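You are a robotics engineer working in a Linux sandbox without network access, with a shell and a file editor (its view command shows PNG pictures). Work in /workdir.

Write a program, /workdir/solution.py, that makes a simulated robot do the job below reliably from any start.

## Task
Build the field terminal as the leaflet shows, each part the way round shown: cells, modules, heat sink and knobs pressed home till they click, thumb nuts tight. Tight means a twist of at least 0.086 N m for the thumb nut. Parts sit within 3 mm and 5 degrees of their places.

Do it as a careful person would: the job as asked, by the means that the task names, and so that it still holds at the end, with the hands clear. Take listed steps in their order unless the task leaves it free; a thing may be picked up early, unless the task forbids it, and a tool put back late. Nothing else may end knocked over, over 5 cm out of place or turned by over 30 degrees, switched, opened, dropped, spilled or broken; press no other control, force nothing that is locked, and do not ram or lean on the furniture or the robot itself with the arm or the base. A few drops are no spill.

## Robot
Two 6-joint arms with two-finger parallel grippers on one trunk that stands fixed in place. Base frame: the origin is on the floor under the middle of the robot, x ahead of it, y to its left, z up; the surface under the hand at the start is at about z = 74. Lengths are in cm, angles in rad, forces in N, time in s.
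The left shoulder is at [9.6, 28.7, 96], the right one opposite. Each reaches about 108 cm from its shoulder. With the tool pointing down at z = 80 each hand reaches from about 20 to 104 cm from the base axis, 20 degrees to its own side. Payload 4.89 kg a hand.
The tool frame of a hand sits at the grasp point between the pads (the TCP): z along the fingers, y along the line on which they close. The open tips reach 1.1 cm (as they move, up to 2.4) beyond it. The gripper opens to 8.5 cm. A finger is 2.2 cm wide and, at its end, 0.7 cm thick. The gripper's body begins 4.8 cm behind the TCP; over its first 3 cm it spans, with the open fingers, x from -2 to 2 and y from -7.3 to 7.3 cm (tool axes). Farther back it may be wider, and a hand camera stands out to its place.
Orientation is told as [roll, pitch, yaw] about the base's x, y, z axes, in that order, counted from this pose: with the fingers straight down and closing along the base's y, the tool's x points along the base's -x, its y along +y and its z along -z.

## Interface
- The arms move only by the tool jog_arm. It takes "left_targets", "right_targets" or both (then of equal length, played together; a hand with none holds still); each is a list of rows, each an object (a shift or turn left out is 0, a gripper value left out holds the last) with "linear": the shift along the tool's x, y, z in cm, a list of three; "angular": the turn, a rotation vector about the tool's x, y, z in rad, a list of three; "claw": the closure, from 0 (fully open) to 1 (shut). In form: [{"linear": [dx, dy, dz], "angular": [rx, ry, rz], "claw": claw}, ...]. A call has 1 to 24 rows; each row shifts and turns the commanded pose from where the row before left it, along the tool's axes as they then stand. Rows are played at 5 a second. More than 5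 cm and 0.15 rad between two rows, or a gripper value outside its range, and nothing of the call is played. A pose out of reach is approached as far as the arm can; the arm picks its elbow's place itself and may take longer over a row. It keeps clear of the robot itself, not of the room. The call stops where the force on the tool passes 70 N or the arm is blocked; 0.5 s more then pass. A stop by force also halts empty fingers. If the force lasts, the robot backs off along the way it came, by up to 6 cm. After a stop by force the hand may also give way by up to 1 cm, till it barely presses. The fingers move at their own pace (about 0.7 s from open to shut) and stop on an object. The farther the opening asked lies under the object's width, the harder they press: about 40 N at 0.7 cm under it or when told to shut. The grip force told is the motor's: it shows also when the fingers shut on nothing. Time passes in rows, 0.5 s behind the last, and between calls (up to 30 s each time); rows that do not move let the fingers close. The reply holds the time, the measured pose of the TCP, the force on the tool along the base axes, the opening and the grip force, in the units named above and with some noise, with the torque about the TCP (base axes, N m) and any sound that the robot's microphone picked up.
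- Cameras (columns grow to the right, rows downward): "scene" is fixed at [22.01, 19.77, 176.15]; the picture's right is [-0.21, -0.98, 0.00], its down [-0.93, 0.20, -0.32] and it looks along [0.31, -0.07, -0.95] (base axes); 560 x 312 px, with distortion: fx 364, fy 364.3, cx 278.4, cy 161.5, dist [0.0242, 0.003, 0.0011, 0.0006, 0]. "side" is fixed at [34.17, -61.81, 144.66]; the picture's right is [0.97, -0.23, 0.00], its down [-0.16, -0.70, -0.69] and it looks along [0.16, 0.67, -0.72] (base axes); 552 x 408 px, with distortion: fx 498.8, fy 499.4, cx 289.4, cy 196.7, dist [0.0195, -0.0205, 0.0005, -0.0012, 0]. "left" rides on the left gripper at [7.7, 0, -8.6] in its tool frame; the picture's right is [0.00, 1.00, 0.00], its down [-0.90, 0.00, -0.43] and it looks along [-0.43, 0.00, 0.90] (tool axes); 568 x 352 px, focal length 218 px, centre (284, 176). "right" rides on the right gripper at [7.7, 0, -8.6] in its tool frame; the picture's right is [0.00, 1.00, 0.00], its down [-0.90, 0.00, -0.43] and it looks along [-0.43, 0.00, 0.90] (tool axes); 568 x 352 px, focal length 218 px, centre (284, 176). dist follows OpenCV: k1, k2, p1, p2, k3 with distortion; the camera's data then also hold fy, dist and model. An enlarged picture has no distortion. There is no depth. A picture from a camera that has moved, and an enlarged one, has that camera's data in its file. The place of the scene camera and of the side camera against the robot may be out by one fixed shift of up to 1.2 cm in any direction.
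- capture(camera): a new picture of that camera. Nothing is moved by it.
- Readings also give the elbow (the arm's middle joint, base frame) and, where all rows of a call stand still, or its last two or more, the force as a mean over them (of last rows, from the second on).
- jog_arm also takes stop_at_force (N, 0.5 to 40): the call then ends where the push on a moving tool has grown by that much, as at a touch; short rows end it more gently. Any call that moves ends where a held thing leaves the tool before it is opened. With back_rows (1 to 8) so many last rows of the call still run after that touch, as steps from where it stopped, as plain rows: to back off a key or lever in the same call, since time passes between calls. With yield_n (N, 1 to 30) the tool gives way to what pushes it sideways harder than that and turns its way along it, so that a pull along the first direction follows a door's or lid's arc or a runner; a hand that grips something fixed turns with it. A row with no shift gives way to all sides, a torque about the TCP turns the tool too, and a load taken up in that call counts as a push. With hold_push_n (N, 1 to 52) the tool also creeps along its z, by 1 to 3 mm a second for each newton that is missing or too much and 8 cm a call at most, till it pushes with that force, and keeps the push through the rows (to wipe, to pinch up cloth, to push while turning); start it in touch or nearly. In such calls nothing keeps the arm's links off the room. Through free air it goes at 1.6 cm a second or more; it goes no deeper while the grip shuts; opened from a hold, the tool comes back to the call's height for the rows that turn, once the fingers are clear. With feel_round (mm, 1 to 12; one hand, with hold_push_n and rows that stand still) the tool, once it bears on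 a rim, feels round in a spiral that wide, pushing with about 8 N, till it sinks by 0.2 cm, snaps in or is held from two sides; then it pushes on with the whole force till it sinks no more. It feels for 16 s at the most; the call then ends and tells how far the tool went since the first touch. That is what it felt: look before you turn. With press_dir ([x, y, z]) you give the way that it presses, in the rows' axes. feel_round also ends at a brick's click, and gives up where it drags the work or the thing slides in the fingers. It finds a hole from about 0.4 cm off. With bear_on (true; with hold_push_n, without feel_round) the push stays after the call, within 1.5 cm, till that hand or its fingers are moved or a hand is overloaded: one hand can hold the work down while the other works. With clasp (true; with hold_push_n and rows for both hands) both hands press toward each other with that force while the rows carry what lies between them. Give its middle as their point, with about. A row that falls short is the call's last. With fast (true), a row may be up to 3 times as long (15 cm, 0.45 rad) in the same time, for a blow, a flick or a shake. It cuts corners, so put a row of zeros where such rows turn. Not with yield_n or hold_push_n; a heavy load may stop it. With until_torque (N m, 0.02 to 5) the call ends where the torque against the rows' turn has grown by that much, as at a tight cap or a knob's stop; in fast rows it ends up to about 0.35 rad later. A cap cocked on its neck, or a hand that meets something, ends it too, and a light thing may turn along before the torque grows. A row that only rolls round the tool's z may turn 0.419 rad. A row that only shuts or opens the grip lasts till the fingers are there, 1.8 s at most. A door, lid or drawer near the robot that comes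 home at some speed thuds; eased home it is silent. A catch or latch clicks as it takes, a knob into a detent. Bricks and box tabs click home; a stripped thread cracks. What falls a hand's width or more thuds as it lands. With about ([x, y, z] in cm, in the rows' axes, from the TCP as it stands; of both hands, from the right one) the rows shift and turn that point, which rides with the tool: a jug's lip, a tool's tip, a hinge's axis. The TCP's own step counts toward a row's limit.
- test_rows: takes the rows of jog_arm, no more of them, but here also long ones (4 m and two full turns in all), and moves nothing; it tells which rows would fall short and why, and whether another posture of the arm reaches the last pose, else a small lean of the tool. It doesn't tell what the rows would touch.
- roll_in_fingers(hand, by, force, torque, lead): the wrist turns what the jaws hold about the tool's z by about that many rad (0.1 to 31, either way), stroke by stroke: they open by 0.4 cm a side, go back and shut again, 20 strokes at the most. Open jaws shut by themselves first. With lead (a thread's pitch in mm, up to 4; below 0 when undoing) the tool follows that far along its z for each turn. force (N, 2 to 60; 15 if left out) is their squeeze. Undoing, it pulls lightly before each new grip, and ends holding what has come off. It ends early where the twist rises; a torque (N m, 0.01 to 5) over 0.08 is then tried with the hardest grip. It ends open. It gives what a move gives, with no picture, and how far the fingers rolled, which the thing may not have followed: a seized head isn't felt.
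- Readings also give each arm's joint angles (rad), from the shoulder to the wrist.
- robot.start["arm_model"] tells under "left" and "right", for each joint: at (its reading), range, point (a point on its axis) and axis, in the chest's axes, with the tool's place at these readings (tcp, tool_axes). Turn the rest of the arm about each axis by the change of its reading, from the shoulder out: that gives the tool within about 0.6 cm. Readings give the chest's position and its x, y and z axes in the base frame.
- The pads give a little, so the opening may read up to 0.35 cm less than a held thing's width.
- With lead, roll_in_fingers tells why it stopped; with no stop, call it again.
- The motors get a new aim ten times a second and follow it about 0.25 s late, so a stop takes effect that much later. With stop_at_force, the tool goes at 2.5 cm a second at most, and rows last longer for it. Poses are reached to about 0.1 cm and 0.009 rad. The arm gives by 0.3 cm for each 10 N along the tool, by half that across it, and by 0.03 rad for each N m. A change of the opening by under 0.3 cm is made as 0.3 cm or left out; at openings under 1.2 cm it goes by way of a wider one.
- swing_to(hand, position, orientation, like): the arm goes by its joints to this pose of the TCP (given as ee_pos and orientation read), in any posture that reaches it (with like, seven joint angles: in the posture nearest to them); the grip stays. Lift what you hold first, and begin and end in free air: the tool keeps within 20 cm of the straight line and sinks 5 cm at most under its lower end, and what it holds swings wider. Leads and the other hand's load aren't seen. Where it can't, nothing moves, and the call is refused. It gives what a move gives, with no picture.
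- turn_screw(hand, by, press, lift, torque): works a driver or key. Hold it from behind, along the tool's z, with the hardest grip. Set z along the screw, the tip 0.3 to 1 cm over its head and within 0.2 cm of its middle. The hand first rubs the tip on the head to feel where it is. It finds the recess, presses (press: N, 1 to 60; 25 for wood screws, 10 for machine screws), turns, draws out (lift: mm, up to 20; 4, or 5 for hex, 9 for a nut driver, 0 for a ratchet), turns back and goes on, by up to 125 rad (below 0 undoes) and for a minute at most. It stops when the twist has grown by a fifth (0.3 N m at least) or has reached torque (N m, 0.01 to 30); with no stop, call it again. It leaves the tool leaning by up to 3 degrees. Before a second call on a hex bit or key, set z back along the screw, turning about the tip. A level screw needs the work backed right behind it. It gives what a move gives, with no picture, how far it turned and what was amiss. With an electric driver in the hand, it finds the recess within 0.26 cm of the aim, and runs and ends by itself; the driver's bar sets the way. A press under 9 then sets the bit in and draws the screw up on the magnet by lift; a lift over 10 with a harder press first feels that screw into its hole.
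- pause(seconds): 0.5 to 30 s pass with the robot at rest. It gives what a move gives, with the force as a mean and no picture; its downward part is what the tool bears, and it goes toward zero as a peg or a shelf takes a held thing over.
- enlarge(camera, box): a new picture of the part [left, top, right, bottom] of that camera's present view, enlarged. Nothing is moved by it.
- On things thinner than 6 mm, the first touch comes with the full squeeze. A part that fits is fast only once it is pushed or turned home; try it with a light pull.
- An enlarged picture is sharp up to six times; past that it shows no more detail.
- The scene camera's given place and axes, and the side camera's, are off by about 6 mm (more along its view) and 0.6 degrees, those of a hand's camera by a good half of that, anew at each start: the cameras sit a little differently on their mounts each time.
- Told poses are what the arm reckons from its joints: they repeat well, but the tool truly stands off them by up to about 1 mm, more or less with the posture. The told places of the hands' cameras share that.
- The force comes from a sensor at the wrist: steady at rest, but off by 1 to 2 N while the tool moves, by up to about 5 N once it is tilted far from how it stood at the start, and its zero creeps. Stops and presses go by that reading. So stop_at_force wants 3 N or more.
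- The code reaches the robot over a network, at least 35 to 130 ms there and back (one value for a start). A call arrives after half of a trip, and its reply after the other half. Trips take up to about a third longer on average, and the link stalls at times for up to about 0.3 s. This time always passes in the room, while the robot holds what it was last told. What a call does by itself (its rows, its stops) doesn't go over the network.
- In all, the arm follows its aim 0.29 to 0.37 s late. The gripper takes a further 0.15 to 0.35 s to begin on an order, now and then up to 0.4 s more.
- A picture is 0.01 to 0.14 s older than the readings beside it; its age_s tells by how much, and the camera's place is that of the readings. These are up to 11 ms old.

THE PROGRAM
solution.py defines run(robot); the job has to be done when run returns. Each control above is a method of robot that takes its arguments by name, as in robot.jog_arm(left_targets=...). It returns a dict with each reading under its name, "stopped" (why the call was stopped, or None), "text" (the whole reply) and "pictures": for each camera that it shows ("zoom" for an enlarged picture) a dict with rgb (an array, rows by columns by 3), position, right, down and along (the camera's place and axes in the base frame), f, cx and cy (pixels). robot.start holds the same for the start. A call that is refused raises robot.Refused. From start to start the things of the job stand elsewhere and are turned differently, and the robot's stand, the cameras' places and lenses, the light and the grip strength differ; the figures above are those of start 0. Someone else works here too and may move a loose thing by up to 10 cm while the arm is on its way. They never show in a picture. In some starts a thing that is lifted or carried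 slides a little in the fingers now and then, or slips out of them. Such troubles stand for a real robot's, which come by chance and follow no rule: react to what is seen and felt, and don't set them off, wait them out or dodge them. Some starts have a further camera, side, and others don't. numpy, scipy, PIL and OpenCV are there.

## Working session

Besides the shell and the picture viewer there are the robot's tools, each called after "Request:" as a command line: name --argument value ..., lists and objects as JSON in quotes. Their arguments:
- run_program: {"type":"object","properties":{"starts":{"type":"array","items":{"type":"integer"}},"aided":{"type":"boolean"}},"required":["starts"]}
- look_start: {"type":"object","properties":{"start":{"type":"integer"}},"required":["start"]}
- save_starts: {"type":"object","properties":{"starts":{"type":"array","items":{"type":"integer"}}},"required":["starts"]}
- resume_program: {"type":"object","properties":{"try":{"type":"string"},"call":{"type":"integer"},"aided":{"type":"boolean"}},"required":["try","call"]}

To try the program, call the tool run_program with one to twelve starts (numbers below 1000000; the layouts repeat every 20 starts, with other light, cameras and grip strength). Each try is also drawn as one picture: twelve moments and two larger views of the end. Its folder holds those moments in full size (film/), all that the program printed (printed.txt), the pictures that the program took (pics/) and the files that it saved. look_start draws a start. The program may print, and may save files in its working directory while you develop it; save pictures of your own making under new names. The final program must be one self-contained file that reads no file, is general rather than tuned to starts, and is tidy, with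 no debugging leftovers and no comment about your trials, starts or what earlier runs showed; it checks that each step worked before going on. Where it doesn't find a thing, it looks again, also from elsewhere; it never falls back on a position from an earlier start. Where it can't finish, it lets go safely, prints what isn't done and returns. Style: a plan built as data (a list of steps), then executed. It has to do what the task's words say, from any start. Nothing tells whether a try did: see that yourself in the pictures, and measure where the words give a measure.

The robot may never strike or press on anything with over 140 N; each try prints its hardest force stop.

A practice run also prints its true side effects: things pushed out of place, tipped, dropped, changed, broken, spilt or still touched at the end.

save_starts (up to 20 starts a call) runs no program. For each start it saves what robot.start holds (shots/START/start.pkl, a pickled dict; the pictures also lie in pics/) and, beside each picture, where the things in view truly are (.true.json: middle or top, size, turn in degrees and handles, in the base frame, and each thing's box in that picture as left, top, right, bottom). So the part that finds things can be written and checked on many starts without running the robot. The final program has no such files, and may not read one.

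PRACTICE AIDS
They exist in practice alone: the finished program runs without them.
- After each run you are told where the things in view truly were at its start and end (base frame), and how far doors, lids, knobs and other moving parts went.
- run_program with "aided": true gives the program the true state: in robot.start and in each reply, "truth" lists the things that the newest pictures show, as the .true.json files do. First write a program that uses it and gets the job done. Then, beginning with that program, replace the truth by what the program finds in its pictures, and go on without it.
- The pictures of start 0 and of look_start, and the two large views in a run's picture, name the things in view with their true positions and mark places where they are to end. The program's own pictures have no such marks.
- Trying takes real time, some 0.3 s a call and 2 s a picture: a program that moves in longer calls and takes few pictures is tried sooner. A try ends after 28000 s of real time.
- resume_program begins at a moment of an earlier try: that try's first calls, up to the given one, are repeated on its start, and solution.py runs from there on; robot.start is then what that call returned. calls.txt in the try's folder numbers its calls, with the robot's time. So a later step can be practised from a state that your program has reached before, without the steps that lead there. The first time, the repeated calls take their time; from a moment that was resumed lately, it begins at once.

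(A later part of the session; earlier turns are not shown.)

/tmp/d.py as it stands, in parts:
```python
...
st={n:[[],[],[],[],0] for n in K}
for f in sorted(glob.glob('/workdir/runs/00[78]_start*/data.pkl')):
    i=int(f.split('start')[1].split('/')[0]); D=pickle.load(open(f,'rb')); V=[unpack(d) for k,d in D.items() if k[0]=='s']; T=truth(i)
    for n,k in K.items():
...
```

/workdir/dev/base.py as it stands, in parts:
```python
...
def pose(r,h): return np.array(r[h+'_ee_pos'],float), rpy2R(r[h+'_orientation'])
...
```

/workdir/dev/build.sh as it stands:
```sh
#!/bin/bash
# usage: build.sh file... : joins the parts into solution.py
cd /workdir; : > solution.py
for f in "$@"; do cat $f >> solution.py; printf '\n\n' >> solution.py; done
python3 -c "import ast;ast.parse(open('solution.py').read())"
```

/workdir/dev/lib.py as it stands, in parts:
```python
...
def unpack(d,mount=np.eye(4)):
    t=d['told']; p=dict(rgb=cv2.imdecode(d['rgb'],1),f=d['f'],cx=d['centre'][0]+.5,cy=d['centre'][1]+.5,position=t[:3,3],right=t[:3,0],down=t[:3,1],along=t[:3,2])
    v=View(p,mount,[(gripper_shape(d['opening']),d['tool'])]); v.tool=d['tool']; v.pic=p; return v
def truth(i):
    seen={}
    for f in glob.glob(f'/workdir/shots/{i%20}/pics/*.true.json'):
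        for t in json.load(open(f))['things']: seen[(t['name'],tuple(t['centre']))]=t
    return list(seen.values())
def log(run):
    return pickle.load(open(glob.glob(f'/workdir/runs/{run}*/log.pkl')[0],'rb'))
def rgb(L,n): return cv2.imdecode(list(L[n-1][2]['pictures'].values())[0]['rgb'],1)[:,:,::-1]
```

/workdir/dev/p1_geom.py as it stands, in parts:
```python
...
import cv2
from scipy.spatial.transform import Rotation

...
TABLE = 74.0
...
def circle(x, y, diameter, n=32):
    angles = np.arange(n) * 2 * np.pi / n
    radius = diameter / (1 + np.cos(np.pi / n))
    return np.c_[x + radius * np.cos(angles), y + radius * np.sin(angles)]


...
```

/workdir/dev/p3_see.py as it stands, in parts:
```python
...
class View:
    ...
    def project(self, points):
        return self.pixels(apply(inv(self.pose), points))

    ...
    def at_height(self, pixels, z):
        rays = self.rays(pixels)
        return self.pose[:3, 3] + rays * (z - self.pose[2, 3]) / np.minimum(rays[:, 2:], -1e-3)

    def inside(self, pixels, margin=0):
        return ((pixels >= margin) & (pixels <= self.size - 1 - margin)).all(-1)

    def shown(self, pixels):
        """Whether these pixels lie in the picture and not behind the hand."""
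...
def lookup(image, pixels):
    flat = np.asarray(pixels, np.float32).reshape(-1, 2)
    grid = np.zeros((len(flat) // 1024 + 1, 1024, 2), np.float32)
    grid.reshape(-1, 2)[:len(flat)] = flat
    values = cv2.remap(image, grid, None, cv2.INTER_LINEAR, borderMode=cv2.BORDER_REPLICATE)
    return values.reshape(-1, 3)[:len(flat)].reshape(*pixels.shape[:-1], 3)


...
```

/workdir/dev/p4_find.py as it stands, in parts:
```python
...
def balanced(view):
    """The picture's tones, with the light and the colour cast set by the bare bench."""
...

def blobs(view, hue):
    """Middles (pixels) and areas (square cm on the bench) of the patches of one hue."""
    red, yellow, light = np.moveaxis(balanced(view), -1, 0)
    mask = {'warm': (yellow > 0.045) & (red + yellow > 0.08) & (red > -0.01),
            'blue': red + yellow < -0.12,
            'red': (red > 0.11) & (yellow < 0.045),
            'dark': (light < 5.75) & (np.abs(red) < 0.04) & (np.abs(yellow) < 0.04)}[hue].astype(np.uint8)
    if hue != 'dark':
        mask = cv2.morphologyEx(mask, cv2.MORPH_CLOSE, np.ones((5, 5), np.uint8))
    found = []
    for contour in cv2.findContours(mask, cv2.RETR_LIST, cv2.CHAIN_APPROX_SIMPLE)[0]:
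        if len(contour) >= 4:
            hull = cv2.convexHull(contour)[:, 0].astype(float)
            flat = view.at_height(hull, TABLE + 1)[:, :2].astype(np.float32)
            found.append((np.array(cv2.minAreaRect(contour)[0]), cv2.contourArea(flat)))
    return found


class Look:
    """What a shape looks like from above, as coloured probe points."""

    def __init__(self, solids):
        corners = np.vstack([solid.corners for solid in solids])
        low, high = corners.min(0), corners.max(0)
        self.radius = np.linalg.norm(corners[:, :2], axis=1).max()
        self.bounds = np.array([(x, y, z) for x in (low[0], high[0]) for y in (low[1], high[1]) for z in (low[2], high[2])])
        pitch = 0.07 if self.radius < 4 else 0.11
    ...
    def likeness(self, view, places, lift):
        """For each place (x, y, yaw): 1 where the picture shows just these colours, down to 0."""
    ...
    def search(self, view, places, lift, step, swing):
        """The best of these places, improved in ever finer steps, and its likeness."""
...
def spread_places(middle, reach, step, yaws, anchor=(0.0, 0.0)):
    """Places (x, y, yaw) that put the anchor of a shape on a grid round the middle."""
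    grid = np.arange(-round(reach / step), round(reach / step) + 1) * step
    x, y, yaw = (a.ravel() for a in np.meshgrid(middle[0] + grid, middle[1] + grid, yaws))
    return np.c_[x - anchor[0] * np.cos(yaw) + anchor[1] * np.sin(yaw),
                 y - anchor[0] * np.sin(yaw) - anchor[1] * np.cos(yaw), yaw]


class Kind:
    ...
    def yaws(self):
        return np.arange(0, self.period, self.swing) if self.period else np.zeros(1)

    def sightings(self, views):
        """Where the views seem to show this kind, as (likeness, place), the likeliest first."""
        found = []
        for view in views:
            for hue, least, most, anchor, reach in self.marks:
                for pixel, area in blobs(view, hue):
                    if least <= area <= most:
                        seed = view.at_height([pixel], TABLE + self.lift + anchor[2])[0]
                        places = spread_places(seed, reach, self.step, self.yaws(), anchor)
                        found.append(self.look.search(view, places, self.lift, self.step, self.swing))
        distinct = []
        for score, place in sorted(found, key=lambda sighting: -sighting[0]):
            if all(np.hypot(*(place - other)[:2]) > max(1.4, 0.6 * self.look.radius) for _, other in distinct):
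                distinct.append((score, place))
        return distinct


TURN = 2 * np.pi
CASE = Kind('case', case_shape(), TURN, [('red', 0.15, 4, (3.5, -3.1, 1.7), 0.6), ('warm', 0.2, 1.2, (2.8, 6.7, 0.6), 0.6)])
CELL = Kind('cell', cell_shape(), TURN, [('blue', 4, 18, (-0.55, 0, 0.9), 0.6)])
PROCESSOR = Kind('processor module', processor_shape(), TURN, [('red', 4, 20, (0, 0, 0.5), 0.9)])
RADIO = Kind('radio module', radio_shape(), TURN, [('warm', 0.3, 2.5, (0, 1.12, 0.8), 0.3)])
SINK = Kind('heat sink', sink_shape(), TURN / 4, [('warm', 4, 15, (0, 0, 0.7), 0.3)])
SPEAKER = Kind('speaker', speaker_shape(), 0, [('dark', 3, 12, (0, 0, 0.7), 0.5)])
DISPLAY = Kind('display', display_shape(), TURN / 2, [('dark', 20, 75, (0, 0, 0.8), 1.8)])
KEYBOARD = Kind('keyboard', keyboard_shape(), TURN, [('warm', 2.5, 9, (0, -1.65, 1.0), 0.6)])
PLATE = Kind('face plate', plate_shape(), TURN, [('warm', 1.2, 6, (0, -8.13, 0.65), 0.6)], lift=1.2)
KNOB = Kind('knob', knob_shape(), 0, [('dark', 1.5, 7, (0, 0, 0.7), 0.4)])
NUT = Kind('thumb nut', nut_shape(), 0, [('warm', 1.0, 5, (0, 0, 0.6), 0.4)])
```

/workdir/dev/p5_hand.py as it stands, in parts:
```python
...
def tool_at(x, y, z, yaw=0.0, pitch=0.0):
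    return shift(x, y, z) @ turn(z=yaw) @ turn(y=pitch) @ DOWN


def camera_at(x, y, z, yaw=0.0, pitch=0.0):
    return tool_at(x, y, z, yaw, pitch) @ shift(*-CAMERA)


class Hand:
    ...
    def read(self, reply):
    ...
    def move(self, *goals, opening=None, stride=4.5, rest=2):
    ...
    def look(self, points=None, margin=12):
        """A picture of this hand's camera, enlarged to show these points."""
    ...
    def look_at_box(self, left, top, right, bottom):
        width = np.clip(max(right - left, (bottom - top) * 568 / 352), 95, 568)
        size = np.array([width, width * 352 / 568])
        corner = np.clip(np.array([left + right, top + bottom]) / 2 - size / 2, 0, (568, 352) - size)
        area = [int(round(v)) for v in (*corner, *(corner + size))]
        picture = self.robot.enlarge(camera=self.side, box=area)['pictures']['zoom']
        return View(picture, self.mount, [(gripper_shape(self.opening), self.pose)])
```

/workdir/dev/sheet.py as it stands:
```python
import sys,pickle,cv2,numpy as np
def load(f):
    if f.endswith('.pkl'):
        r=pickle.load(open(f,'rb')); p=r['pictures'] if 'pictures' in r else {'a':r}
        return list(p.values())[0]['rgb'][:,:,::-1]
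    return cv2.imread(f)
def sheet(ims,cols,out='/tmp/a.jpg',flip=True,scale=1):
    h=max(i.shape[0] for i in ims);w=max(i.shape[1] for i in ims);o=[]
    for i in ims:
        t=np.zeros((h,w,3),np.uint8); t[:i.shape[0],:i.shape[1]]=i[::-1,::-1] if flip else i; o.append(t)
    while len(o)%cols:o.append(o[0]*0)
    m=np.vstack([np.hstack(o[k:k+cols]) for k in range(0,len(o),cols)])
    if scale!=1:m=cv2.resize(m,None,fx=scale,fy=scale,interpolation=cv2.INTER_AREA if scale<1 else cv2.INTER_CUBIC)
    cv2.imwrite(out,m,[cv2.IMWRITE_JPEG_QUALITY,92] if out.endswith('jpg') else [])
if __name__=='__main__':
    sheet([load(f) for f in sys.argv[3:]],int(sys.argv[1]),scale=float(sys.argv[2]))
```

```bash
cd /workdir; cat > dev/p4_room.py <<'E'
# ----------------------------------------------------------------------------
# What stands on the bench: heights from pictures taken at different places
# ----------------------------------------------------------------------------

def tall_points(views):
    """Points well above the bench on whose height the views agree."""
    heights = np.arange(TABLE, TABLE + 26, 0.4)
    patch = 1.6 * np.stack(np.meshgrid(np.arange(-2, 3), np.arange(-2, 3)), -1).reshape(-1, 2)
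    greys = [np.log(cv2.GaussianBlur(view.rgb.astype(np.float32), (0, 0), 1.0).mean(2) + 20) for view in views]

    def pattern(grey, pixels):
        values = lookup(grey, pixels)[..., 0]
        values = values - values.mean(-1, keepdims=True)
        return values / np.sqrt((values ** 2).sum(-1, keepdims=True) + 0.002)

    found = []
    for view, grey in zip(views, greys):
        slope = np.hypot(*np.gradient(grey))
        rows, columns = np.nonzero((slope > 0.012) & (slope == cv2.dilate(slope, np.ones((7, 7), np.uint8))))
        pixels = np.c_[columns, rows][view.inside(np.c_[columns, rows], 4)]
        pixels = pixels[view.shown(pixels)]
        if not len(pixels):
            continue
        own = pattern(grey, pixels[:, None] + patch)
        rays = view.rays((pixels[:, None] + patch).reshape(-1, 2)).reshape(len(pixels), 1, -1, 3)
        steps = rays / np.minimum(rays[..., 2:], -1e-3) * (heights - view.pose[2, 3])[:, None, None]
        points = (view.pose[:3, 3] + steps).astype(np.float32)
        middles = points[:, :, len(patch) // 2]
        total, count = np.zeros(middles.shape[:2]), np.zeros(middles.shape[:2])
        for other, other_grey in zip(views, greys):
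            if 3 < np.linalg.norm((other.pose - view.pose)[:3, 3]) < 45:
                seen = other.shown(other.project(middles))
                if seen.any():
                    match = (pattern(other_grey, other.project(points[seen])) * own[np.nonzero(seen)[0]]).sum(-1)
                    total[seen] += np.maximum(match, 0)
                    count += seen
        score = total / (count + 0.4)
        best = score.argmax(1)
        rival = np.where(np.abs(heights - heights[best, None]) > 2.5, score, 0).max(1)
        judged = count[:, 0] > 0
        sure = judged & (score.max(1) > 0.62) & (score.max(1) > rival + 0.1) & (heights[best] > TABLE + 2.5)
        found.append(middles[sure, best[sure]])
    found = np.vstack(found) if found else np.zeros((0, 3))
    return found[cKDTree(found).query_ball_point(found, 2.0, return_length=True) >= 4]
E
sed -i 's/^from scipy.spatial.transform import Rotation/from scipy.spatial import cKDTree\nfrom scipy.spatial.transform import Rotation/' dev/p1_geom.py
sed -i 's/return values.reshape(-1, 3)\[:len(flat)\].reshape(\*pixels.shape\[:-1\], 3)/return values.reshape(len(grid) * 1024, -1)[:len(flat)].reshape(*pixels.shape[:-1], -1)/' dev/p3_see.py
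cat >> dev/lib.py <<'E'
def mosaic(V,s=3,x0=20,x1=110,y0=-65,y1=70):
    X,Y=np.meshgrid(np.arange(x1,x0,-1/s),np.arange(y1,y0,-1/s),indexing='ij'); P=np.stack([X,Y,X*0+TABLE],-1)
    im=np.zeros(P.shape,np.uint8); best=np.full(X.shape,1e9)
    for v in V:
        px=v.project(P); d=np.where(v.shown(px),np.linalg.norm(P-v.pose[:3,3],axis=-1),1e9); m=d<best; best[m]=d[m]; im[m]=lookup(v.rgb,px)[m][:,::-1]
    return im,lambda p:(int((y1-p[1])*s),int((x1-p[0])*s))
E
cat > /tmp/s.py <<'E'
import sys,time; sys.path.insert(0,'/workdir/dev')
from lib import *
ims=[]
for i in (4,6,7,10,11,12,13,14,15):
    D=pickle.load(open(f'/workdir/runs/008_start{i}/data.pkl','rb')); V=[unpack(d) for d in D.values()]
    t=time.time(); P=tall_points(V); print(i,len(P),round(time.time()-t,1))
    im,f=mosaic(V,3.5)
    for p in P: cv2.circle(im,f(p),1,[int(c) for c in cv2.applyColorMap(np.uint8([[(p[2]-74)*12]]),cv2.COLORMAP_JET)[0,0]],-1)
    ims.append(im)
sheet(ims,3,flip=False)
E
python3 /tmp/s.py
```

```text
4 606 1.0
6 477 0.9
7 326 0.9
10 324 0.9
11 399 0.8
12 357 1.0
13 159 0.9
14 132 0.9
15 264 1.3
```

View /tmp/a.jpg

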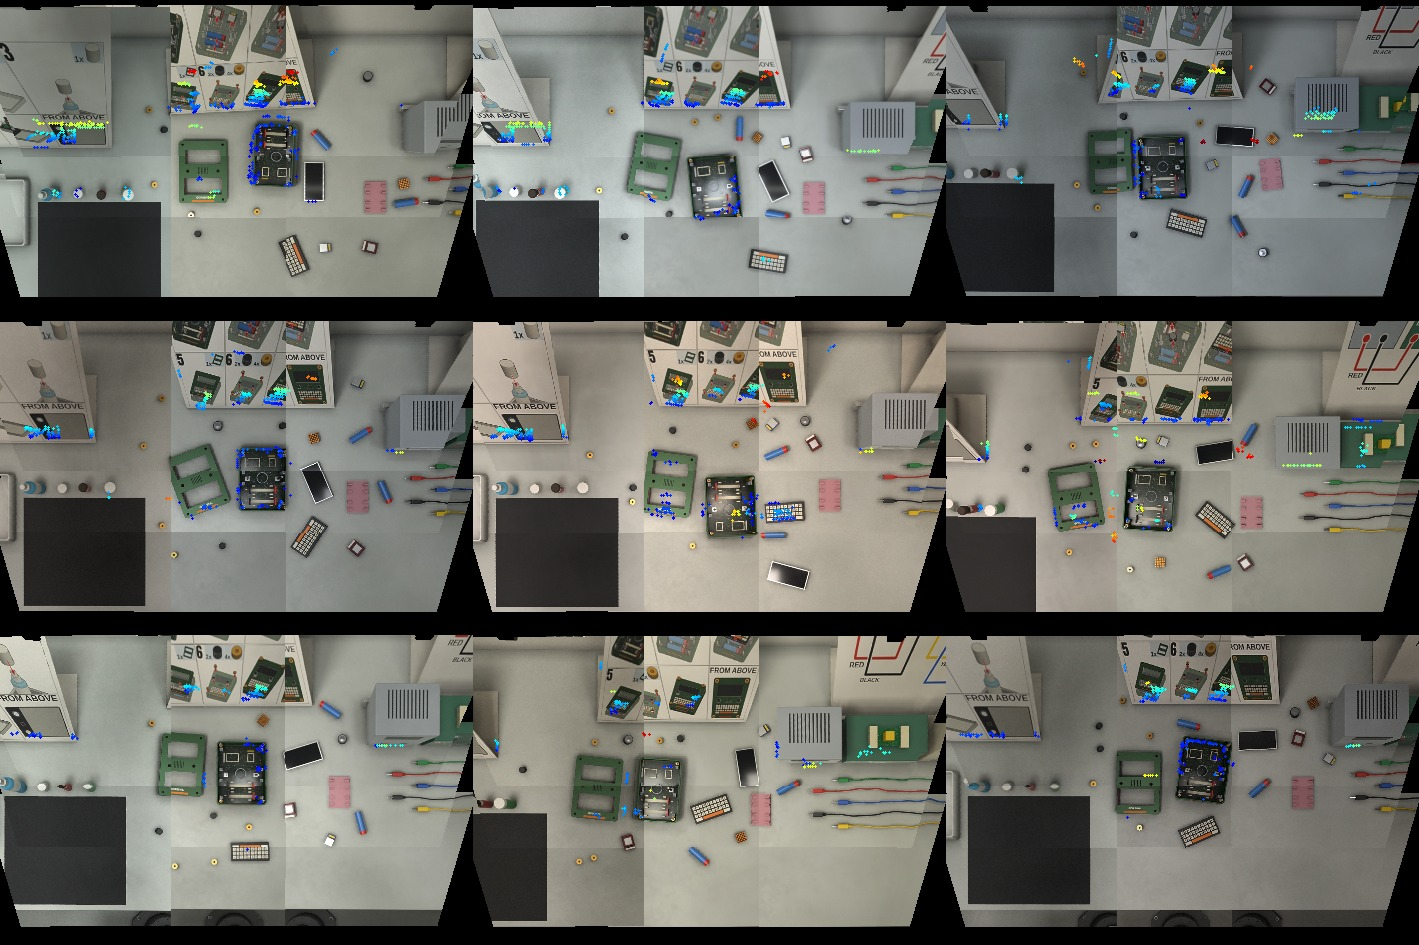

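```bash
cd /workdir; cat > dev/x_collect3.py <<'E'
def pack(h,v): return dict(rgb=cv2.imencode('.png',v.rgb)[1],f=v.f,centre=v.centre,told=v.told,tool=h.pose,opening=h.opening,side=h.side)
import pickle
def run(robot):
    L,R=Hand(robot,'left'),Hand(robot,'right'); out={}
    park=lambda h: h.move(tool_at(40,h.sign*52,106,0))
    for h,o,ys in ((R,L,(-28,5)),(L,R,(38,))):
        park(o)
        for y in ys:
            for x,cx in ((38,38),(58,58),(78,69))[::-1 if y==5 else 1]:
                for k,(dx,dy) in enumerate(((0,0),(-4,2),(-2,-3.4))):
                    h.move(camera_at(cx+dx,y+dy,116,0,0.06-np.arctan2(x-cx,42)))
                    out[f's{x}_{y}_{k}']=pack(h,h.look_at_box(114,0,454,211))
    pickle.dump(out,open('data.pkl','wb'))
E
dev/build.sh dev/p[1-5]_*.py dev/x_collect3.py
```

```text
(no output)
```

Request:
run_program --starts '[0,1,3,8,12,14,15,17]'

```text
start 0: the program ran to its end; ended at 60 s after 56 calls; force stops 0; side effects: none; picture: runs/014_start0/film.png
truly, at the start (base frame, cm): terminal case middle [58.5, 5.5, 76.6], turned -90.0 degrees; round speaker middle [46.9, -14.9, 74.6], turned -105.0 degrees; keyboard unit middle [61.6, -11.0, 74.5], turned -99.0 degrees; display unit middle [40.6, -5.3, 74.4], turned -166.0 degrees; face plate middle [60.7, 26.3, 75.5], turned -87.0 degrees; battery cell middle [52.9, -8.2, 74.9], turned -75.0 degrees; battery cell middle [41.6, 15.0, 74.9], turned 43.0 degrees; processor module middle [74.0, -7.7, 74.5], turned -110.0 degrees; heat sink middle [70.8, -25.4, 74.6], turned 144.0 degrees; radio module middle [74.1, -19.2, 74.5], turned -80.0 degrees; thumb nut middle [82.2, 31.1, 74.5], turned 59.0 degrees; thumb nut middle [43.6, 25.9, 74.5], turned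 -79.0 degrees; thumb nut middle [65.2, 43.3, 74.5], turned -82.0 degrees; thumb nut middle [71.3, 2.2, 74.5], turned -48.0 degrees; encoder knob middle [71.8, -1.8, 74.7], turned 62.0 degrees; encoder knob middle [72.5, 12.8, 74.7], turned -3.0 degrees
truly, at the end (base frame, cm): terminal case middle [58.5, 5.5, 76.6], turned -90.0 degrees; round speaker middle [46.9, -14.9, 74.6], turned -105.0 degrees; keyboard unit middle [61.6, -11.0, 74.5], turned -99.0 degrees; display unit middle [40.6, -5.3, 74.4], turned -166.0 degrees; face plate middle [60.7, 26.3, 75.5], turned -87.0 degrees; battery cell middle [52.9, -8.2, 74.9], turned -75.0 degrees; battery cell middle [41.6, 15.0, 74.9], turned 43.0 degrees; processor module middle [74.0, -7.7, 74.5], turned -110.0 degrees; heat sink middle [70.8, -25.4, 74.6], turned 144.0 degrees; radio module middle [74.1, -19.2, 74.5], turned -80.0 degrees; thumb nut middle [82.2, 31.1, 74.5], turned 59.0 degrees; thumb nut middle [43.6, 25.9, 74.5], turned -79.0 degrees; thumb nut middle [65.2, 43.3, 74.5], turned -82.0 degrees; thumb nut middle [71.3, 2.2, 74.5], turned -48.0 degrees; encoder knob middle [71.8, -1.8, 74.7], turned 62.0 degrees; encoder knob middle [72.5, 12.8, 74.7], turned -3.0 degrees

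start 1: the program ran to its end; ended at 62 s after 56 calls; force stops 0; side effects: none; picture: runs/014_start1/film.png
truly, at the start (base frame, cm): terminal case middle [66.6, 2.6, 76.6], turned -90.0 degrees; round speaker middle [51.9, -1.2, 74.6], turned 65.0 degrees; keyboard unit middle [75.8, -23.0, 74.5], turned -178.0 degrees; display unit middle [77.2, -9.3, 74.4], turned 175.0 degrees; face plate middle [68.5, 18.0, 75.5], turned -90.0 degrees; battery cell middle [52.1, -28.9, 74.9], turned -48.0 degrees; battery cell middle [57.9, -18.1, 74.9], turned -39.0 degrees; processor module middle [92.7, -28.9, 74.5], turned -4.0 degrees; heat sink middle [49.7, -8.3, 74.6], turned 49.0 degrees; radio module middle [80.7, 13.7, 74.5], turned -74.0 degrees; thumb nut middle [51.7, 7.8, 74.5], turned 12.0 degrees; thumb nut middle [53.9, 11.7, 74.5], turned 155.0 degrees; thumb nut middle [81.5, 20.4, 74.5], turned -87.0 degrees; thumb nut middle [68.1, 28.9, 74.5], turned 102.0 degrees; encoder knob middle [63.9, 31.5, 74.7], turned -9.0 degrees; encoder knob middle [51.7, 16.8, 74.7], turned 51.0 degrees
truly, at the end (base frame, cm): terminal case middle [66.6, 2.6, 76.6], turned -90.0 degrees; round speaker middle [51.9, -1.2, 74.6], turned 65.0 degrees; keyboard unit middle [75.8, -23.0, 74.5], turned -178.0 degrees; display unit middle [77.2, -9.3, 74.4], turned 175.0 degrees; face plate middle [68.5, 18.0, 75.5], turned -90.0 degrees; battery cell middle [52.1, -28.9, 74.9], turned -48.0 degrees; battery cell middle [57.9, -18.1, 74.9], turned -39.0 degrees; processor module middle [92.7, -28.9, 74.5], turned -4.0 degrees; heat sink middle [49.7, -8.3, 74.6], turned 49.0 degrees; radio module middle [80.7, 13.7, 74.5], turned -74.0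 degrees; thumb nut middle [51.7, 7.8, 74.5], turned 12.0 degrees; thumb nut middle [53.9, 11.7, 74.5], turned 155.0 degrees; thumb nut middle [81.5, 20.4, 74.5], turned -87.0 degrees; thumb nut middle [68.1, 28.9, 74.5], turned 102.0 degrees; encoder knob middle [63.9, 31.5, 74.7], turned -9.0 degrees; encoder knob middle [51.7, 16.8, 74.7], turned 51.0 degrees

start 3: the program ran to its end; ended at 60 s after 56 calls; force stops 0; side effects: none; picture: runs/014_start3/film.png
truly, at the start (base frame, cm): terminal case middle [59.1, 5.5, 76.6], turned -86.0 degrees; round speaker middle [87.2, -21.9, 74.6], turned -148.0 degrees; keyboard unit middle [57.3, -9.8, 74.5], turned -94.0 degrees; display unit middle [39.8, -8.3, 74.4], turned 67.0 degrees; face plate middle [61.2, 27.8, 75.5], turned -80.0 degrees; battery cell middle [69.1, -17.3, 74.9], turned 67.0 degrees; battery cell middle [39.5, 14.2, 74.9], turned 56.0 degrees; processor module middle [30.9, -9.0, 74.5], turned 86.0 degrees; heat sink middle [62.7, -25.5, 74.6], turned 109.0 degrees; radio module middle [42.8, -23.2, 74.5], turned 165.0 degrees; thumb nut middle [62.1, 47.0, 74.5], turned -155.0 degrees; thumb nut middle [48.5, 37.8, 74.5], turned 44.0 degrees; thumb nut middle [39.6, 28.9, 74.5], turned -20.0 degrees; thumb nut middle [73.8, 28.3, 74.5], turned 133.0 degrees; encoder knob middle [44.0, 24.3, 74.7], turned -148.0 degrees; encoder knob middle [73.5, 4.2, 74.7], turned 109.0 degrees
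truly, at the end (base frame, cm): terminal case middle [59.1, 5.5, 76.6], turned -86.0 degrees; round speaker middle [87.2, -21.9, 74.6], turned -148.0 degrees; keyboard unit middle [57.3, -9.8, 74.5], turned -94.0 degrees; display unit middle [39.8, -8.3, 74.4], turned 67.0 degrees; face plate middle [61.2, 27.8, 75.5], turned -80.0 degrees; battery cell middle [69.1, -17.3, 74.9], turned 67.0 degrees; battery cell middle [39.5, 14.2, 74.9], turned 56.0 degrees; processor module middle [30.9, -9.0, 74.5], turned 86.0 degrees; heat sink middle [62.7, -25.5, 74.6], turned 109.0 degrees; radio module middle [42.8, -23.2, 74.5], turned 165.0 degrees; thumb nut middle [62.1, 47.0, 74.5], turned -155.0 degrees; thumb nut middle [48.5, 37.8, 74.5], turned 44.0 degrees; thumb nut middle [39.6, 28.9, 74.5], turned -20.0 degrees; thumb nut middle [73.8, 28.3, 74.5], turned 133.0 degrees; encoder knob middle [44.0, 24.3, 74.7], turned -148.0 degrees; encoder knob middle [73.5, 4.2, 74.7], turned 109.0 degrees

start 8: the program ran to its end; ended at 60 s after 56 calls; force stops 0; side effects: none; picture: runs/014_start8/film.png
truly, at the start (base frame, cm): terminal case middle [63.5, -4.5, 76.6], turned -90.0 degrees; round speaker middle [66.7, -32.6, 74.6], turned -56.0 degrees; keyboard unit middle [44.0, -8.3, 74.5], turned -154.0 degrees; display unit middle [62.9, -21.1, 74.4], turned -108.0 degrees; face plate middle [71.7, 14.7, 75.5], turned -91.0 degrees; battery cell middle [42.7, -33.0, 74.9], turned 138.0 degrees; battery cell middle [77.8, -30.8, 74.9], turned -148.0 degrees; processor module middle [63.4, -40.4, 74.5], turned -134.0 degrees; heat sink middle [42.5, -20.7, 74.6], turned -54.0 degrees; radio module middle [88.3, -30.2, 74.5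], turned 92.0 degrees; thumb nut middle [53.0, 19.2, 74.5], turned 67.0 degrees; thumb nut middle [60.3, 28.5, 74.5], turned 65.0 degrees; thumb nut middle [79.0, 1.0, 74.5], turned -71.0 degrees; thumb nut middle [45.0, 9.3, 74.5], turned 101.0 degrees; encoder knob middle [75.8, -12.8, 74.7], turned 31.0 degrees; encoder knob middle [72.5, -21.9, 74.7], turned -15.0 degrees
truly, at the end (base frame, cm): terminal case middle [63.5, -4.5, 76.6], turned -90.0 degrees; round speaker middle [66.7, -32.6, 74.6], turned -56.0 degrees; keyboard unit middle [44.0, -8.3, 74.5], turned -154.0 degrees; display unit middle [62.9, -21.1, 74.4], turned -108.0 degrees; face plate middle [71.7, 14.7, 75.5], turned -91.0 degrees; battery cell middle [42.7, -33.0, 74.9], turned 138.0 degrees; battery cell middle [77.8, -30.8, 74.9], turned -148.0 degrees; processor module middle [63.4, -40.4, 74.5], turned -134.0 degrees; heat sink middle [42.5, -20.7, 74.6], turned -54.0 degrees; radio module middle [88.3, -30.2, 74.5], turned 92.0 degrees; thumb nut middle [53.0, 19.2, 74.5], turned 67.0 degrees; thumb nut middle [60.3, 28.5, 74.5], turned 65.0 degrees; thumb nut middle [79.0, 1.0, 74.5], turned -71.0 degrees; thumb nut middle [45.0, 9.3, 74.5], turned 101.0 degrees; encoder knob middle [75.8, -12.8, 74.7], turned 31.0 degrees; encoder knob middle [72.5, -21.9, 74.7], turned -15.0 degrees

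start 12: the program ran to its end; ended at 61 s after 56 calls; force stops 0; side effects: none; picture: runs/014_start12/film.png
truly, at the start (base frame, cm): terminal case middle [57.9, 11.5, 76.6], turned -94.0 degrees; round speaker middle [73.2, 14.5, 74.6], turned 127.0 degrees; keyboard unit middle [51.4, -6.5, 74.5], turned -129.0 degrees; display unit middle [70.7, -6.4, 74.4], turned -81.0 degrees; face plate middle [58.7, 32.8, 75.5], turned -80.0 degrees; battery cell middle [36.5, -7.2, 74.9], turned 113.0 degrees; battery cell middle [75.5, -16.4, 74.9], turned 149.0 degrees; processor module middle [39.2, -15.3, 74.5], turned -146.0 degrees; heat sink middle [39.3, 9.1, 74.6], turned 87.0 degrees; radio module middle [73.9, 8.5, 74.5], turned -23.0 degrees; thumb nut middle [73.1, 33.7, 74.5], turned -101.0 degrees; thumb nut middle [37.3, 17.5, 74.5], turned -149.0 degrees; thumb nut middle [42.6, 34.7, 74.5], turned 58.0 degrees; thumb nut middle [73.6, 27.3, 74.5], turned -136.0 degrees; encoder knob middle [66.3, 46.9, 74.7], turned -162.0 degrees; encoder knob middle [72.6, 46.2, 74.7], turned -85.0 degrees
truly, at the end (base frame, cm): terminal case middle [57.9, 11.5, 76.6], turned -94.0 degrees; round speaker middle [73.2, 14.5, 74.6], turned 127.0 degrees; keyboard unit middle [51.4, -6.5, 74.5], turned -129.0 degrees; display unit middle [70.7, -6.4, 74.4], turned -81.0 degrees; face plate middle [58.7, 32.8, 75.5], turned -80.0 degrees; battery cell middle [36.5, -7.2, 74.9], turned 113.0 degrees; battery cell middle [75.5, -16.4, 74.9], turned 149.0 degrees; processor module middle [39.2, -15.3, 74.5], turned -146.0 degrees; heat sink middle [39.3, 9.1, 74.6], turned 87.0 degrees; radio module middle [73.9, 8.5, 74.5], turned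 -23.0 degrees; thumb nut middle [73.1, 33.7, 74.5], turned -101.0 degrees; thumb nut middle [37.3, 17.5, 74.5], turned -149.0 degrees; thumb nut middle [42.6, 34.7, 74.5], turned 58.0 degrees; thumb nut middle [73.6, 27.3, 74.5], turned -136.0 degrees; encoder knob middle [66.3, 46.9, 74.7], turned -162.0 degrees; encoder knob middle [72.6, 46.2, 74.7], turned -85.0 degrees

start 14: the program ran to its end; ended at 58 s after 56 calls; force stops 0; side effects: none; picture: runs/014_start14/film.png
truly, at the start (base frame, cm): terminal case middle [64.2, 17.3, 76.6], turned -94.0 degrees; round speaker middle [78.6, 25.7, 74.6], turned 175.0 degrees; keyboard unit middle [58.7, 2.3, 74.5], turned -71.0 degrees; display unit middle [70.3, -7.8, 74.4], turned -172.0 degrees; face plate middle [64.8, 34.6, 75.5], turned -96.0 degrees; battery cell middle [64.8, -20.1, 74.9], turned -61.0 degrees; battery cell middle [44.9, 5.5, 74.9], turned -132.0 degrees; processor module middle [49.5, 25.6, 74.5], turned 15.0 degrees; heat sink middle [50.7, -6.0, 74.6], turned -71.0 degrees; radio module middle [81.0, -13.1, 74.5], turned -149.0 degrees; thumb nut middle [45.0, 35.5, 74.5], turned 77.0 degrees; thumb nut middle [77.8, 35.2, 74.5], turned -82.0 degrees; thumb nut middle [78.1, 16.5, 74.5], turned -17.0 degrees; thumb nut middle [43.9, 39.7, 74.5], turned 157.0 degrees; encoder knob middle [70.0, 55.7, 74.7], turned -126.0 degrees; encoder knob middle [78.6, 10.8, 74.7], turned -159.0 degrees
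truly, at the end (base frame, cm): terminal case middle [64.2, 17.3, 76.6], turned -94.0 degrees; round speaker middle [78.6, 25.7, 74.6], turned 175.0 degrees; keyboard unit middle [58.7, 2.3, 74.5], turned -71.0 degrees; display unit middle [70.3, -7.8, 74.4], turned -172.0 degrees; face plate middle [64.8, 34.6, 75.5], turned -96.0 degrees; battery cell middle [64.8, -20.1, 74.9], turned -61.0 degrees; battery cell middle [44.9, 5.5, 74.9], turned -132.0 degrees; processor module middle [49.5, 25.6, 74.5], turned 15.0 degrees; heat sink middle [50.7, -6.0, 74.6], turned -71.0 degrees; radio module middle [81.0, -13.1, 74.5], turned -149.0 degrees; thumb nut middle [45.0, 35.5, 74.5], turned 77.0 degrees; thumb nut middle [77.8, 35.2, 74.5], turned -82.0 degrees; thumb nut middle [78.1, 16.5, 74.5], turned -17.0 degrees; thumb nut middle [43.9, 39.7, 74.5], turned 157.0 degrees; encoder knob middle [70.0, 55.7, 74.7], turned -126.0 degrees; encoder knob middle [78.6, 10.8, 74.7], turned -159.0 degrees

start 15: the program ran to its end; ended at 57 s after 56 calls; force stops 0; side effects: none; picture: runs/014_start15/film.png
truly, at the start (base frame, cm): terminal case middle [69.5, -3.1, 76.6], turned -97.0 degrees; round speaker middle [86.2, -29.7, 74.6], turned -39.0 degrees; keyboard unit middle [52.4, -2.4, 74.5], turned -67.0 degrees; display unit middle [78.4, -19.2, 74.4], turned 92.0 degrees; face plate middle [66.2, 15.2, 75.5], turned -91.0 degrees; battery cell middle [64.8, -19.7, 74.9], turned -48.0 degrees; battery cell middle [82.7, 0.6, 74.9], turned -104.0 degrees; processor module middle [79.0, -30.7, 74.5], turned 164.0 degrees; heat sink middle [88.9, -35.0, 74.6], turned 120.0 degrees; radio module middle [73.1, -39.5, 74.5],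 turned 146.0 degrees; thumb nut middle [53.6, 14.4, 74.5], turned -40.0 degrees; thumb nut middle [66.2, 28.4, 74.5], turned -170.0 degrees; thumb nut middle [89.5, 19.2, 74.5], turned 127.0 degrees; thumb nut middle [79.6, 11.5, 74.5], turned 15.0 degrees; encoder knob middle [82.5, 26.7, 74.7], turned -34.0 degrees; encoder knob middle [76.1, 26.3, 74.7], turned 41.0 degrees
truly, at the end (base frame, cm): terminal case middle [69.5, -3.1, 76.6], turned -97.0 degrees; round speaker middle [86.2, -29.7, 74.6], turned -39.0 degrees; keyboard unit middle [52.4, -2.4, 74.5], turned -67.0 degrees; display unit middle [78.4, -19.2, 74.4], turned 92.0 degrees; face plate middle [66.2, 15.2, 75.5], turned -91.0 degrees; battery cell middle [64.8, -19.7, 74.9], turned -48.0 degrees; battery cell middle [82.7, 0.6, 74.9], turned -104.0 degrees; processor module middle [79.0, -30.7, 74.5], turned 164.0 degrees; heat sink middle [88.9, -35.0, 74.6], turned 120.0 degrees; radio module middle [73.1, -39.5, 74.5], turned 146.0 degrees; thumb nut middle [53.6, 14.4, 74.5], turned -40.0 degrees; thumb nut middle [66.2, 28.4, 74.5], turned -170.0 degrees; thumb nut middle [89.5, 19.2, 74.5], turned 127.0 degrees; thumb nut middle [79.6, 11.5, 74.5], turned 15.0 degrees; encoder knob middle [82.5, 26.7, 74.7], turned -34.0 degrees; encoder knob middle [76.1, 26.3, 74.7], turned 41.0 degrees

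start 17: the program ran to its end; ended at 59 s after 56 calls; force stops 0; side effects: none; picture: runs/014_start17/film.png
truly, at the start (base frame, cm): terminal case middle [66.7, 1.0, 76.6], turned -79.0 degrees; round speaker middle [53.9, -10.8, 74.6], turned 35.0 degrees; keyboard unit middle [75.5, -11.9, 74.5], turned -178.0 degrees; display unit middle [46.0, -18.7, 74.4], turned 112.0 degrees; face plate middle [65.2, 20.8, 75.5], turned -81.0 degrees; battery cell middle [67.0, -12.2, 74.9], turned 86.0 degrees; battery cell middle [56.8, -34.9, 74.9], turned 9.0 degrees; processor module middle [59.7, -12.8, 74.5], turned 161.0 degrees; heat sink middle [80.1, 3.4, 74.6], turned 71.0 degrees; radio module middle [77.8, -24.1, 74.5], turned -15.0 degrees; thumb nut middle [80.5, 22.7, 74.5], turned 162.0 degrees; thumb nut middle [92.5, 26.0, 74.5], turned 151.0 degrees; thumb nut middle [45.5, 15.8, 74.5], turned 25.0 degrees; thumb nut middle [83.9, 28.0, 74.5], turned 53.0 degrees; encoder knob middle [66.6, 33.2, 74.7], turned -5.0 degrees; encoder knob middle [40.1, 23.5, 74.7], turned 127.0 degrees
truly, at the end (base frame, cm): terminal case middle [66.7, 1.0, 76.6], turned -79.0 degrees; round speaker middle [53.9, -10.8, 74.6], turned 35.0 degrees; keyboard unit middle [75.5, -11.9, 74.5], turned -178.0 degrees; display unit middle [46.0, -18.7, 74.4], turned 112.0 degrees; face plate middle [65.2, 20.8, 75.5], turned -81.0 degrees; battery cell middle [67.0, -12.2, 74.9], turned 86.0 degrees; battery cell middle [56.8, -34.9, 74.9], turned 9.0 degrees; processor module middle [59.7, -12.8, 74.5], turned 161.0 degrees; heat sink middle [80.1, 3.4, 74.6], turned 71.0 degrees; radio module middle [77.8, -24.1, 74.5], turned -15.0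 degrees; thumb nut middle [80.5, 22.7, 74.5], turned 162.0 degrees; thumb nut middle [92.5, 26.0, 74.5], turned 151.0 degrees; thumb nut middle [45.5, 15.8, 74.5], turned 25.0 degrees; thumb nut middle [83.9, 28.0, 74.5], turned 53.0 degrees; encoder knob middle [66.6, 33.2, 74.7], turned -5.0 degrees; encoder knob middle [40.1, 23.5, 74.7], turned 127.0 degrees
```

```bash
cd /workdir; sed -i 's/if 3 < np.linalg.norm((other.pose - view.pose)\[:3, 3\]) < 45:/if other is not view:/; s/score = total \/ (count + 0.4)/score = total \/ 2/; s/score.max(1) > 0.62/score.max(1) > 0.8/' dev/p4_room.py
sed -i 's/for i in (4,6,7,10,11,12,13,14,15):/for i in (0,1,3,8,12,14,15,17):/; s/008_start/014_start/; s/P=tall_points(V)/P=np.vstack([tall_points(V[k:k+3]) for k in range(0,27,3)])/' /tmp/s.py; python3 /tmp/s.py
```

```text
0 4245 4.1
1 2751 3.8
3 4646 3.7
8 3117 3.8
12 4559 4.1
14 2987 3.9
15 2585 6.7
17 3580 3.5
```

View /tmp/a.jpg

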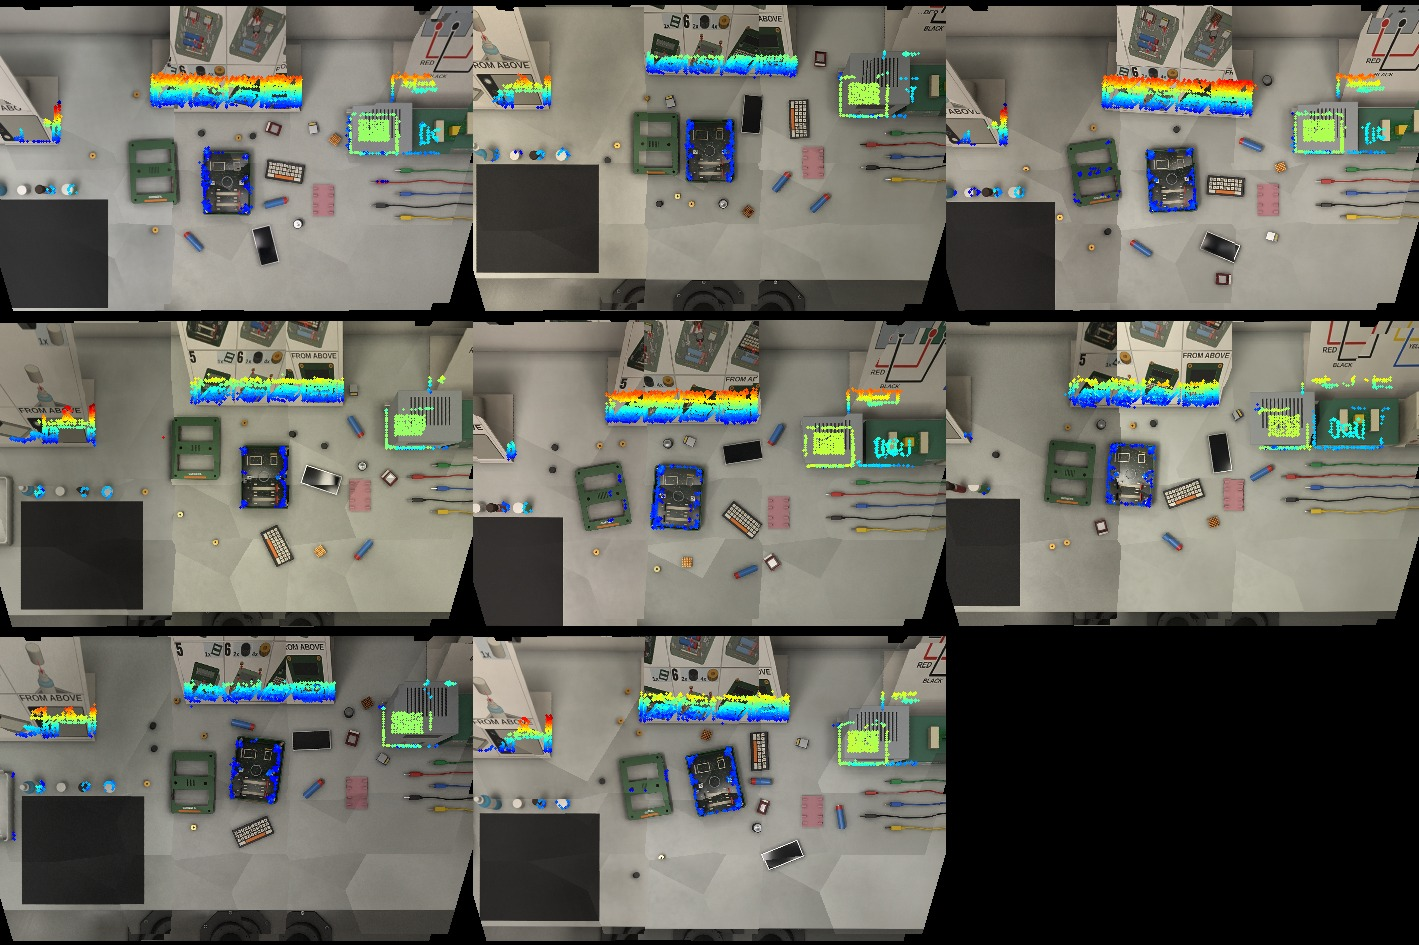

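```bash
cd /workdir; python3 - <<'E'
s=open('dev/p4_find.py').read()
a=s.index("def blobs(view, hue):"); b=s.index("class Look:")
s=s[:a]+'''def blobs(view, hue):
    """Middles (pixels) and areas (square cm on the bench) of the patches of one hue."""
    image = balanced(view)
    red, yellow, light = np.moveaxis(image, -1, 0)
    if hue == 'any':
        ground = cv2.medianBlur((light * 35).clip(0, 255).astype(np.uint8), 81) / 35
        mask = (np.hypot(red, yellow) > 0.04) | (np.abs(light - ground + 0.06) > 0.22)
    else:
        mask = {'warm': (yellow > 0.045) & (red + yellow > 0.08) & (red > -0.01),
                'blue': red + yellow < -0.12,
                'red': (red > 0.11) & (yellow < 0.045),
                'dark': (light < 5.75) & (np.abs(red) < 0.04) & (np.abs(yellow) < 0.04)}[hue]
    mask = mask.astype(np.uint8)
    if hue != 'dark':
        mask = cv2.morphologyEx(mask, cv2.MORPH_CLOSE, np.ones((5, 5), np.uint8))
    found = []
    for contour in cv2.findContours(mask, cv2.RETR_LIST, cv2.CHAIN_APPROX_SIMPLE)[0]:
        if len(contour) >= 4:
            hull = cv2.convexHull(contour)[:, 0].astype(float)
            flat = view.at_height(hull, TABLE + 1)[:, :2].astype(np.float32)
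            found.append((np.array(cv2.minAreaRect(contour)[0]), cv2.contourArea(flat)))
    return found


'''+s[b:]
a=s.index("    def sightings(self, views):"); b=s.index("TURN = 2")
s=s[:a]+'''    def sightings(self, stations):
        """Where sets of neighbouring views seem to show this kind, as (likeness, place)."""
        found = []
        for views in stations:
            first = views[0]
            for hue, least, most, anchor, reach in self.marks:
                for pixel, area in blobs(first, hue):
                    if least <= area <= most:
                        seed = first.at_height([pixel], TABLE + self.lift + anchor[2])[0]
                        places = spread_places(seed, reach, self.step, self.yaws(), anchor)
                        place = self.look.search(first, places, self.lift, self.step, self.swing)[1]
                        scores = [self.look.likeness(view, place[None], self.lift)[0] for view in views]
                        found.append((np.mean(scores), place))
        distinct = []
        for score, place in sorted(found, key=lambda sighting: -sighting[0]):
            if all(np.hypot(*(place - other)[:2]) > max(1.4, 0.6 * self.look.radius) for _, other in distinct):
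                distinct.append((score, place))
        return distinct


'''+s[b:]
s=s.replace("[('red', 4, 20, (0, 0, 0.5), 0.9)]","[('red', 4, 20, (0, 0, 0.5), 0.9), ('any', 8, 26, (0, 0, 0.5), 0.5)]")
s=s.replace("[('warm', 0.3, 2.5, (0, 1.12, 0.8), 0.3)]","[('warm', 0.3, 2.5, (0, 1.12, 0.8), 0.3), ('any', 3, 16, (0, 0, 0.5), 0.7)]")
s=s.replace("[('dark', 3, 12, (0, 0, 0.7), 0.5)]","[('dark', 3, 12, (0, 0, 0.7), 0.5), ('any', 4, 14, (0, 0, 0.7), 0.5)]")
s=s.replace("[('dark', 20, 75, (0, 0, 0.8), 1.8)]","[('dark', 20, 75, (0, 0, 0.8), 1.8), ('any', 45, 90, (0, 0, 0.8), 0.6)]")
s=s.replace("[('dark', 1.5, 7, (0, 0, 0.7), 0.4)]","[('dark', 1.5, 7, (0, 0, 0.7), 0.4), ('any', 2, 8, (0, 0, 0.7), 0.4)]")
s=s.replace("[('warm', 1.0, 5, (0, 0, 0.6), 0.4)]","[('warm', 1.0, 5, (0, 0, 0.6), 0.4), ('any', 1, 6, (0, 0, 0.6), 0.4)]")
open('dev/p4_find.py','w').write(s)
s=open('/tmp/d.py').read()
s=s.replace("00[78]_start","014_start").replace("T=truth(i)","T=truth(i); V=[V[k:k+3] for k in range(0,27,3)]").replace("t/16","t/8")
open('/tmp/d.py','w').write(s)
E
python3 /tmp/d.py
```

```text
load 0.6012582778930664
missed 8 radio module [88.3, -30.2, 74.5]
terminal case true [(0.62, 8), (0.62, 14), (0.63, 12)] false [(0.46, 3, 59, 12), (0.45, 17, 65, 7), (0.45, 15, 60, -10), (0.45, 12, 80, 19)] err 0.67 0.9 t 4.46
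battery cell true [(0.73, 0), (0.73, 8), (0.73, 17)] false [(0.44, 8, 59, -57), (0.42, 17, 63, 67), (0.42, 14, 106, 28), (0.42, 8, 62, 63)] err 0.67 2.0 t 0.44
processor module true [(0.55, 1), (0.59, 12), (0.59, 17)] false [(0.59, 1, 52, 0), (0.58, 1, 80, 13), (0.58, 0, 72, -19), (0.57, 17, 78, -24)] err 0.66 2.5 t 0.75
radio module true [(0.69, 3), (0.72, 1), (0.72, 14)] false [(0.68, 17, 78, -21), (0.68, 12, 74, 10), (0.68, 0, 49, -47), (0.66, 17, 52, -51)] err 0.71 3.3 t 2.33
heat sink true [(0.68, 15), (0.76, 12), (0.78, 17)] false [(0.58, 12, 49, -6), (0.57, 8, 42, -7), (0.56, 17, 96, 1), (0.56, 12, 50, -5)] err 0.88 6.3 t 0.18
round speaker true [(0.69, 3), (0.78, 8), (0.8, 0)] false [(0.71, 3, 44, 25), (0.7, 15, 77, 27), (0.7, 1, 65, 31), (0.69, 17, 39, 24)] err 0.88 0 t 0.78
display unit true [(0.75, 3), (0.83, 8), (0.84, 0)] false [(0.69, 14, 29, 54), (0.69, 8, 52, 30), (0.62, 17, 47, 35), (0.62, 15, 84, 57)] err 0.72 4.0 t 0.84
keyboard unit true [(0.74, 8), (0.76, 0), (0.76, 3)] false [(0.56, 12, 40, 9), (0.55, 14, 49, -5), (0.55, 8, 43, -20), (0.55, 1, 69, 31)] err 1.04 1.3 t 0.5
face plate true [(0.56, 14), (0.6, 0), (0.6, 3)] false [(0.42, 17, 87, 28), (0.42, 1, 83, 12), (0.41, 15, 86, 16), (0.41, 14, 85, 19)] err 0.86 1.8 t 1.13
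encoder knob true [(0.79, 8), (0.82, 14), (0.82, 17)] false [(0.86, 0, 72, 13), (0.71, 14, 57, -28), (0.71, 8, 27, 30), (0.7, 1, 61, 34)] err 1.05 0 t 1.25
thumb nut true [(0.61, 14), (0.61, 17), (0.65, 3)] false [(0.75, 8, 52, 19), (0.64, 8, 59, 29), (0.64, 8, 45, 8), (0.55, 14, 81, -13)] err 1.07 0 t 1.11
```

```bash
cd /workdir; cat > /tmp/e.py <<'E'
import sys,time; sys.path.insert(0,'/workdir/dev')
from lib import *
ims=[]
for i,name in ((8,'radio'),(3,'radio'),(1,'radio'),(1,'proc'),(12,'proc'),(17,'proc'),(3,'round'),(15,'heat'),(14,'thumb'),(17,'thumb')):
    D=pickle.load(open(f'/workdir/runs/014_start{i}/data.pkl','rb')); V=[unpack(d) for d in D.values()][::3]
    for t in [t for t in truth(i) if t['name'].startswith(name)][:1]:
        c=np.array(t['centre']); v=min([v for v in V if v.inside(v.project(c),5)],key=lambda v:np.linalg.norm(v.pose[:3,3]-c))
        p=v.project(c); im=cv2.getRectSubPix(v.rgb[:,:,::-1].copy(),(70,70),tuple(map(float,p))); T=cv2.getRectSubPix(balanced(v).astype(np.float32),(70,70),tuple(map(float,p)))
        ch=np.stack([128-T[...,1]*900,128+0*T[...,0],128+T[...,0]*900],-1).clip(0,255).astype(np.uint8)
        ims.append(cv2.resize(np.vstack([im,ch]),None,fx=3,fy=3,interpolation=cv2.INTER_NEAREST))
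sheet(ims,5,flip=False)
E
python3 /tmp/e.py
```

```text
(no output)
```

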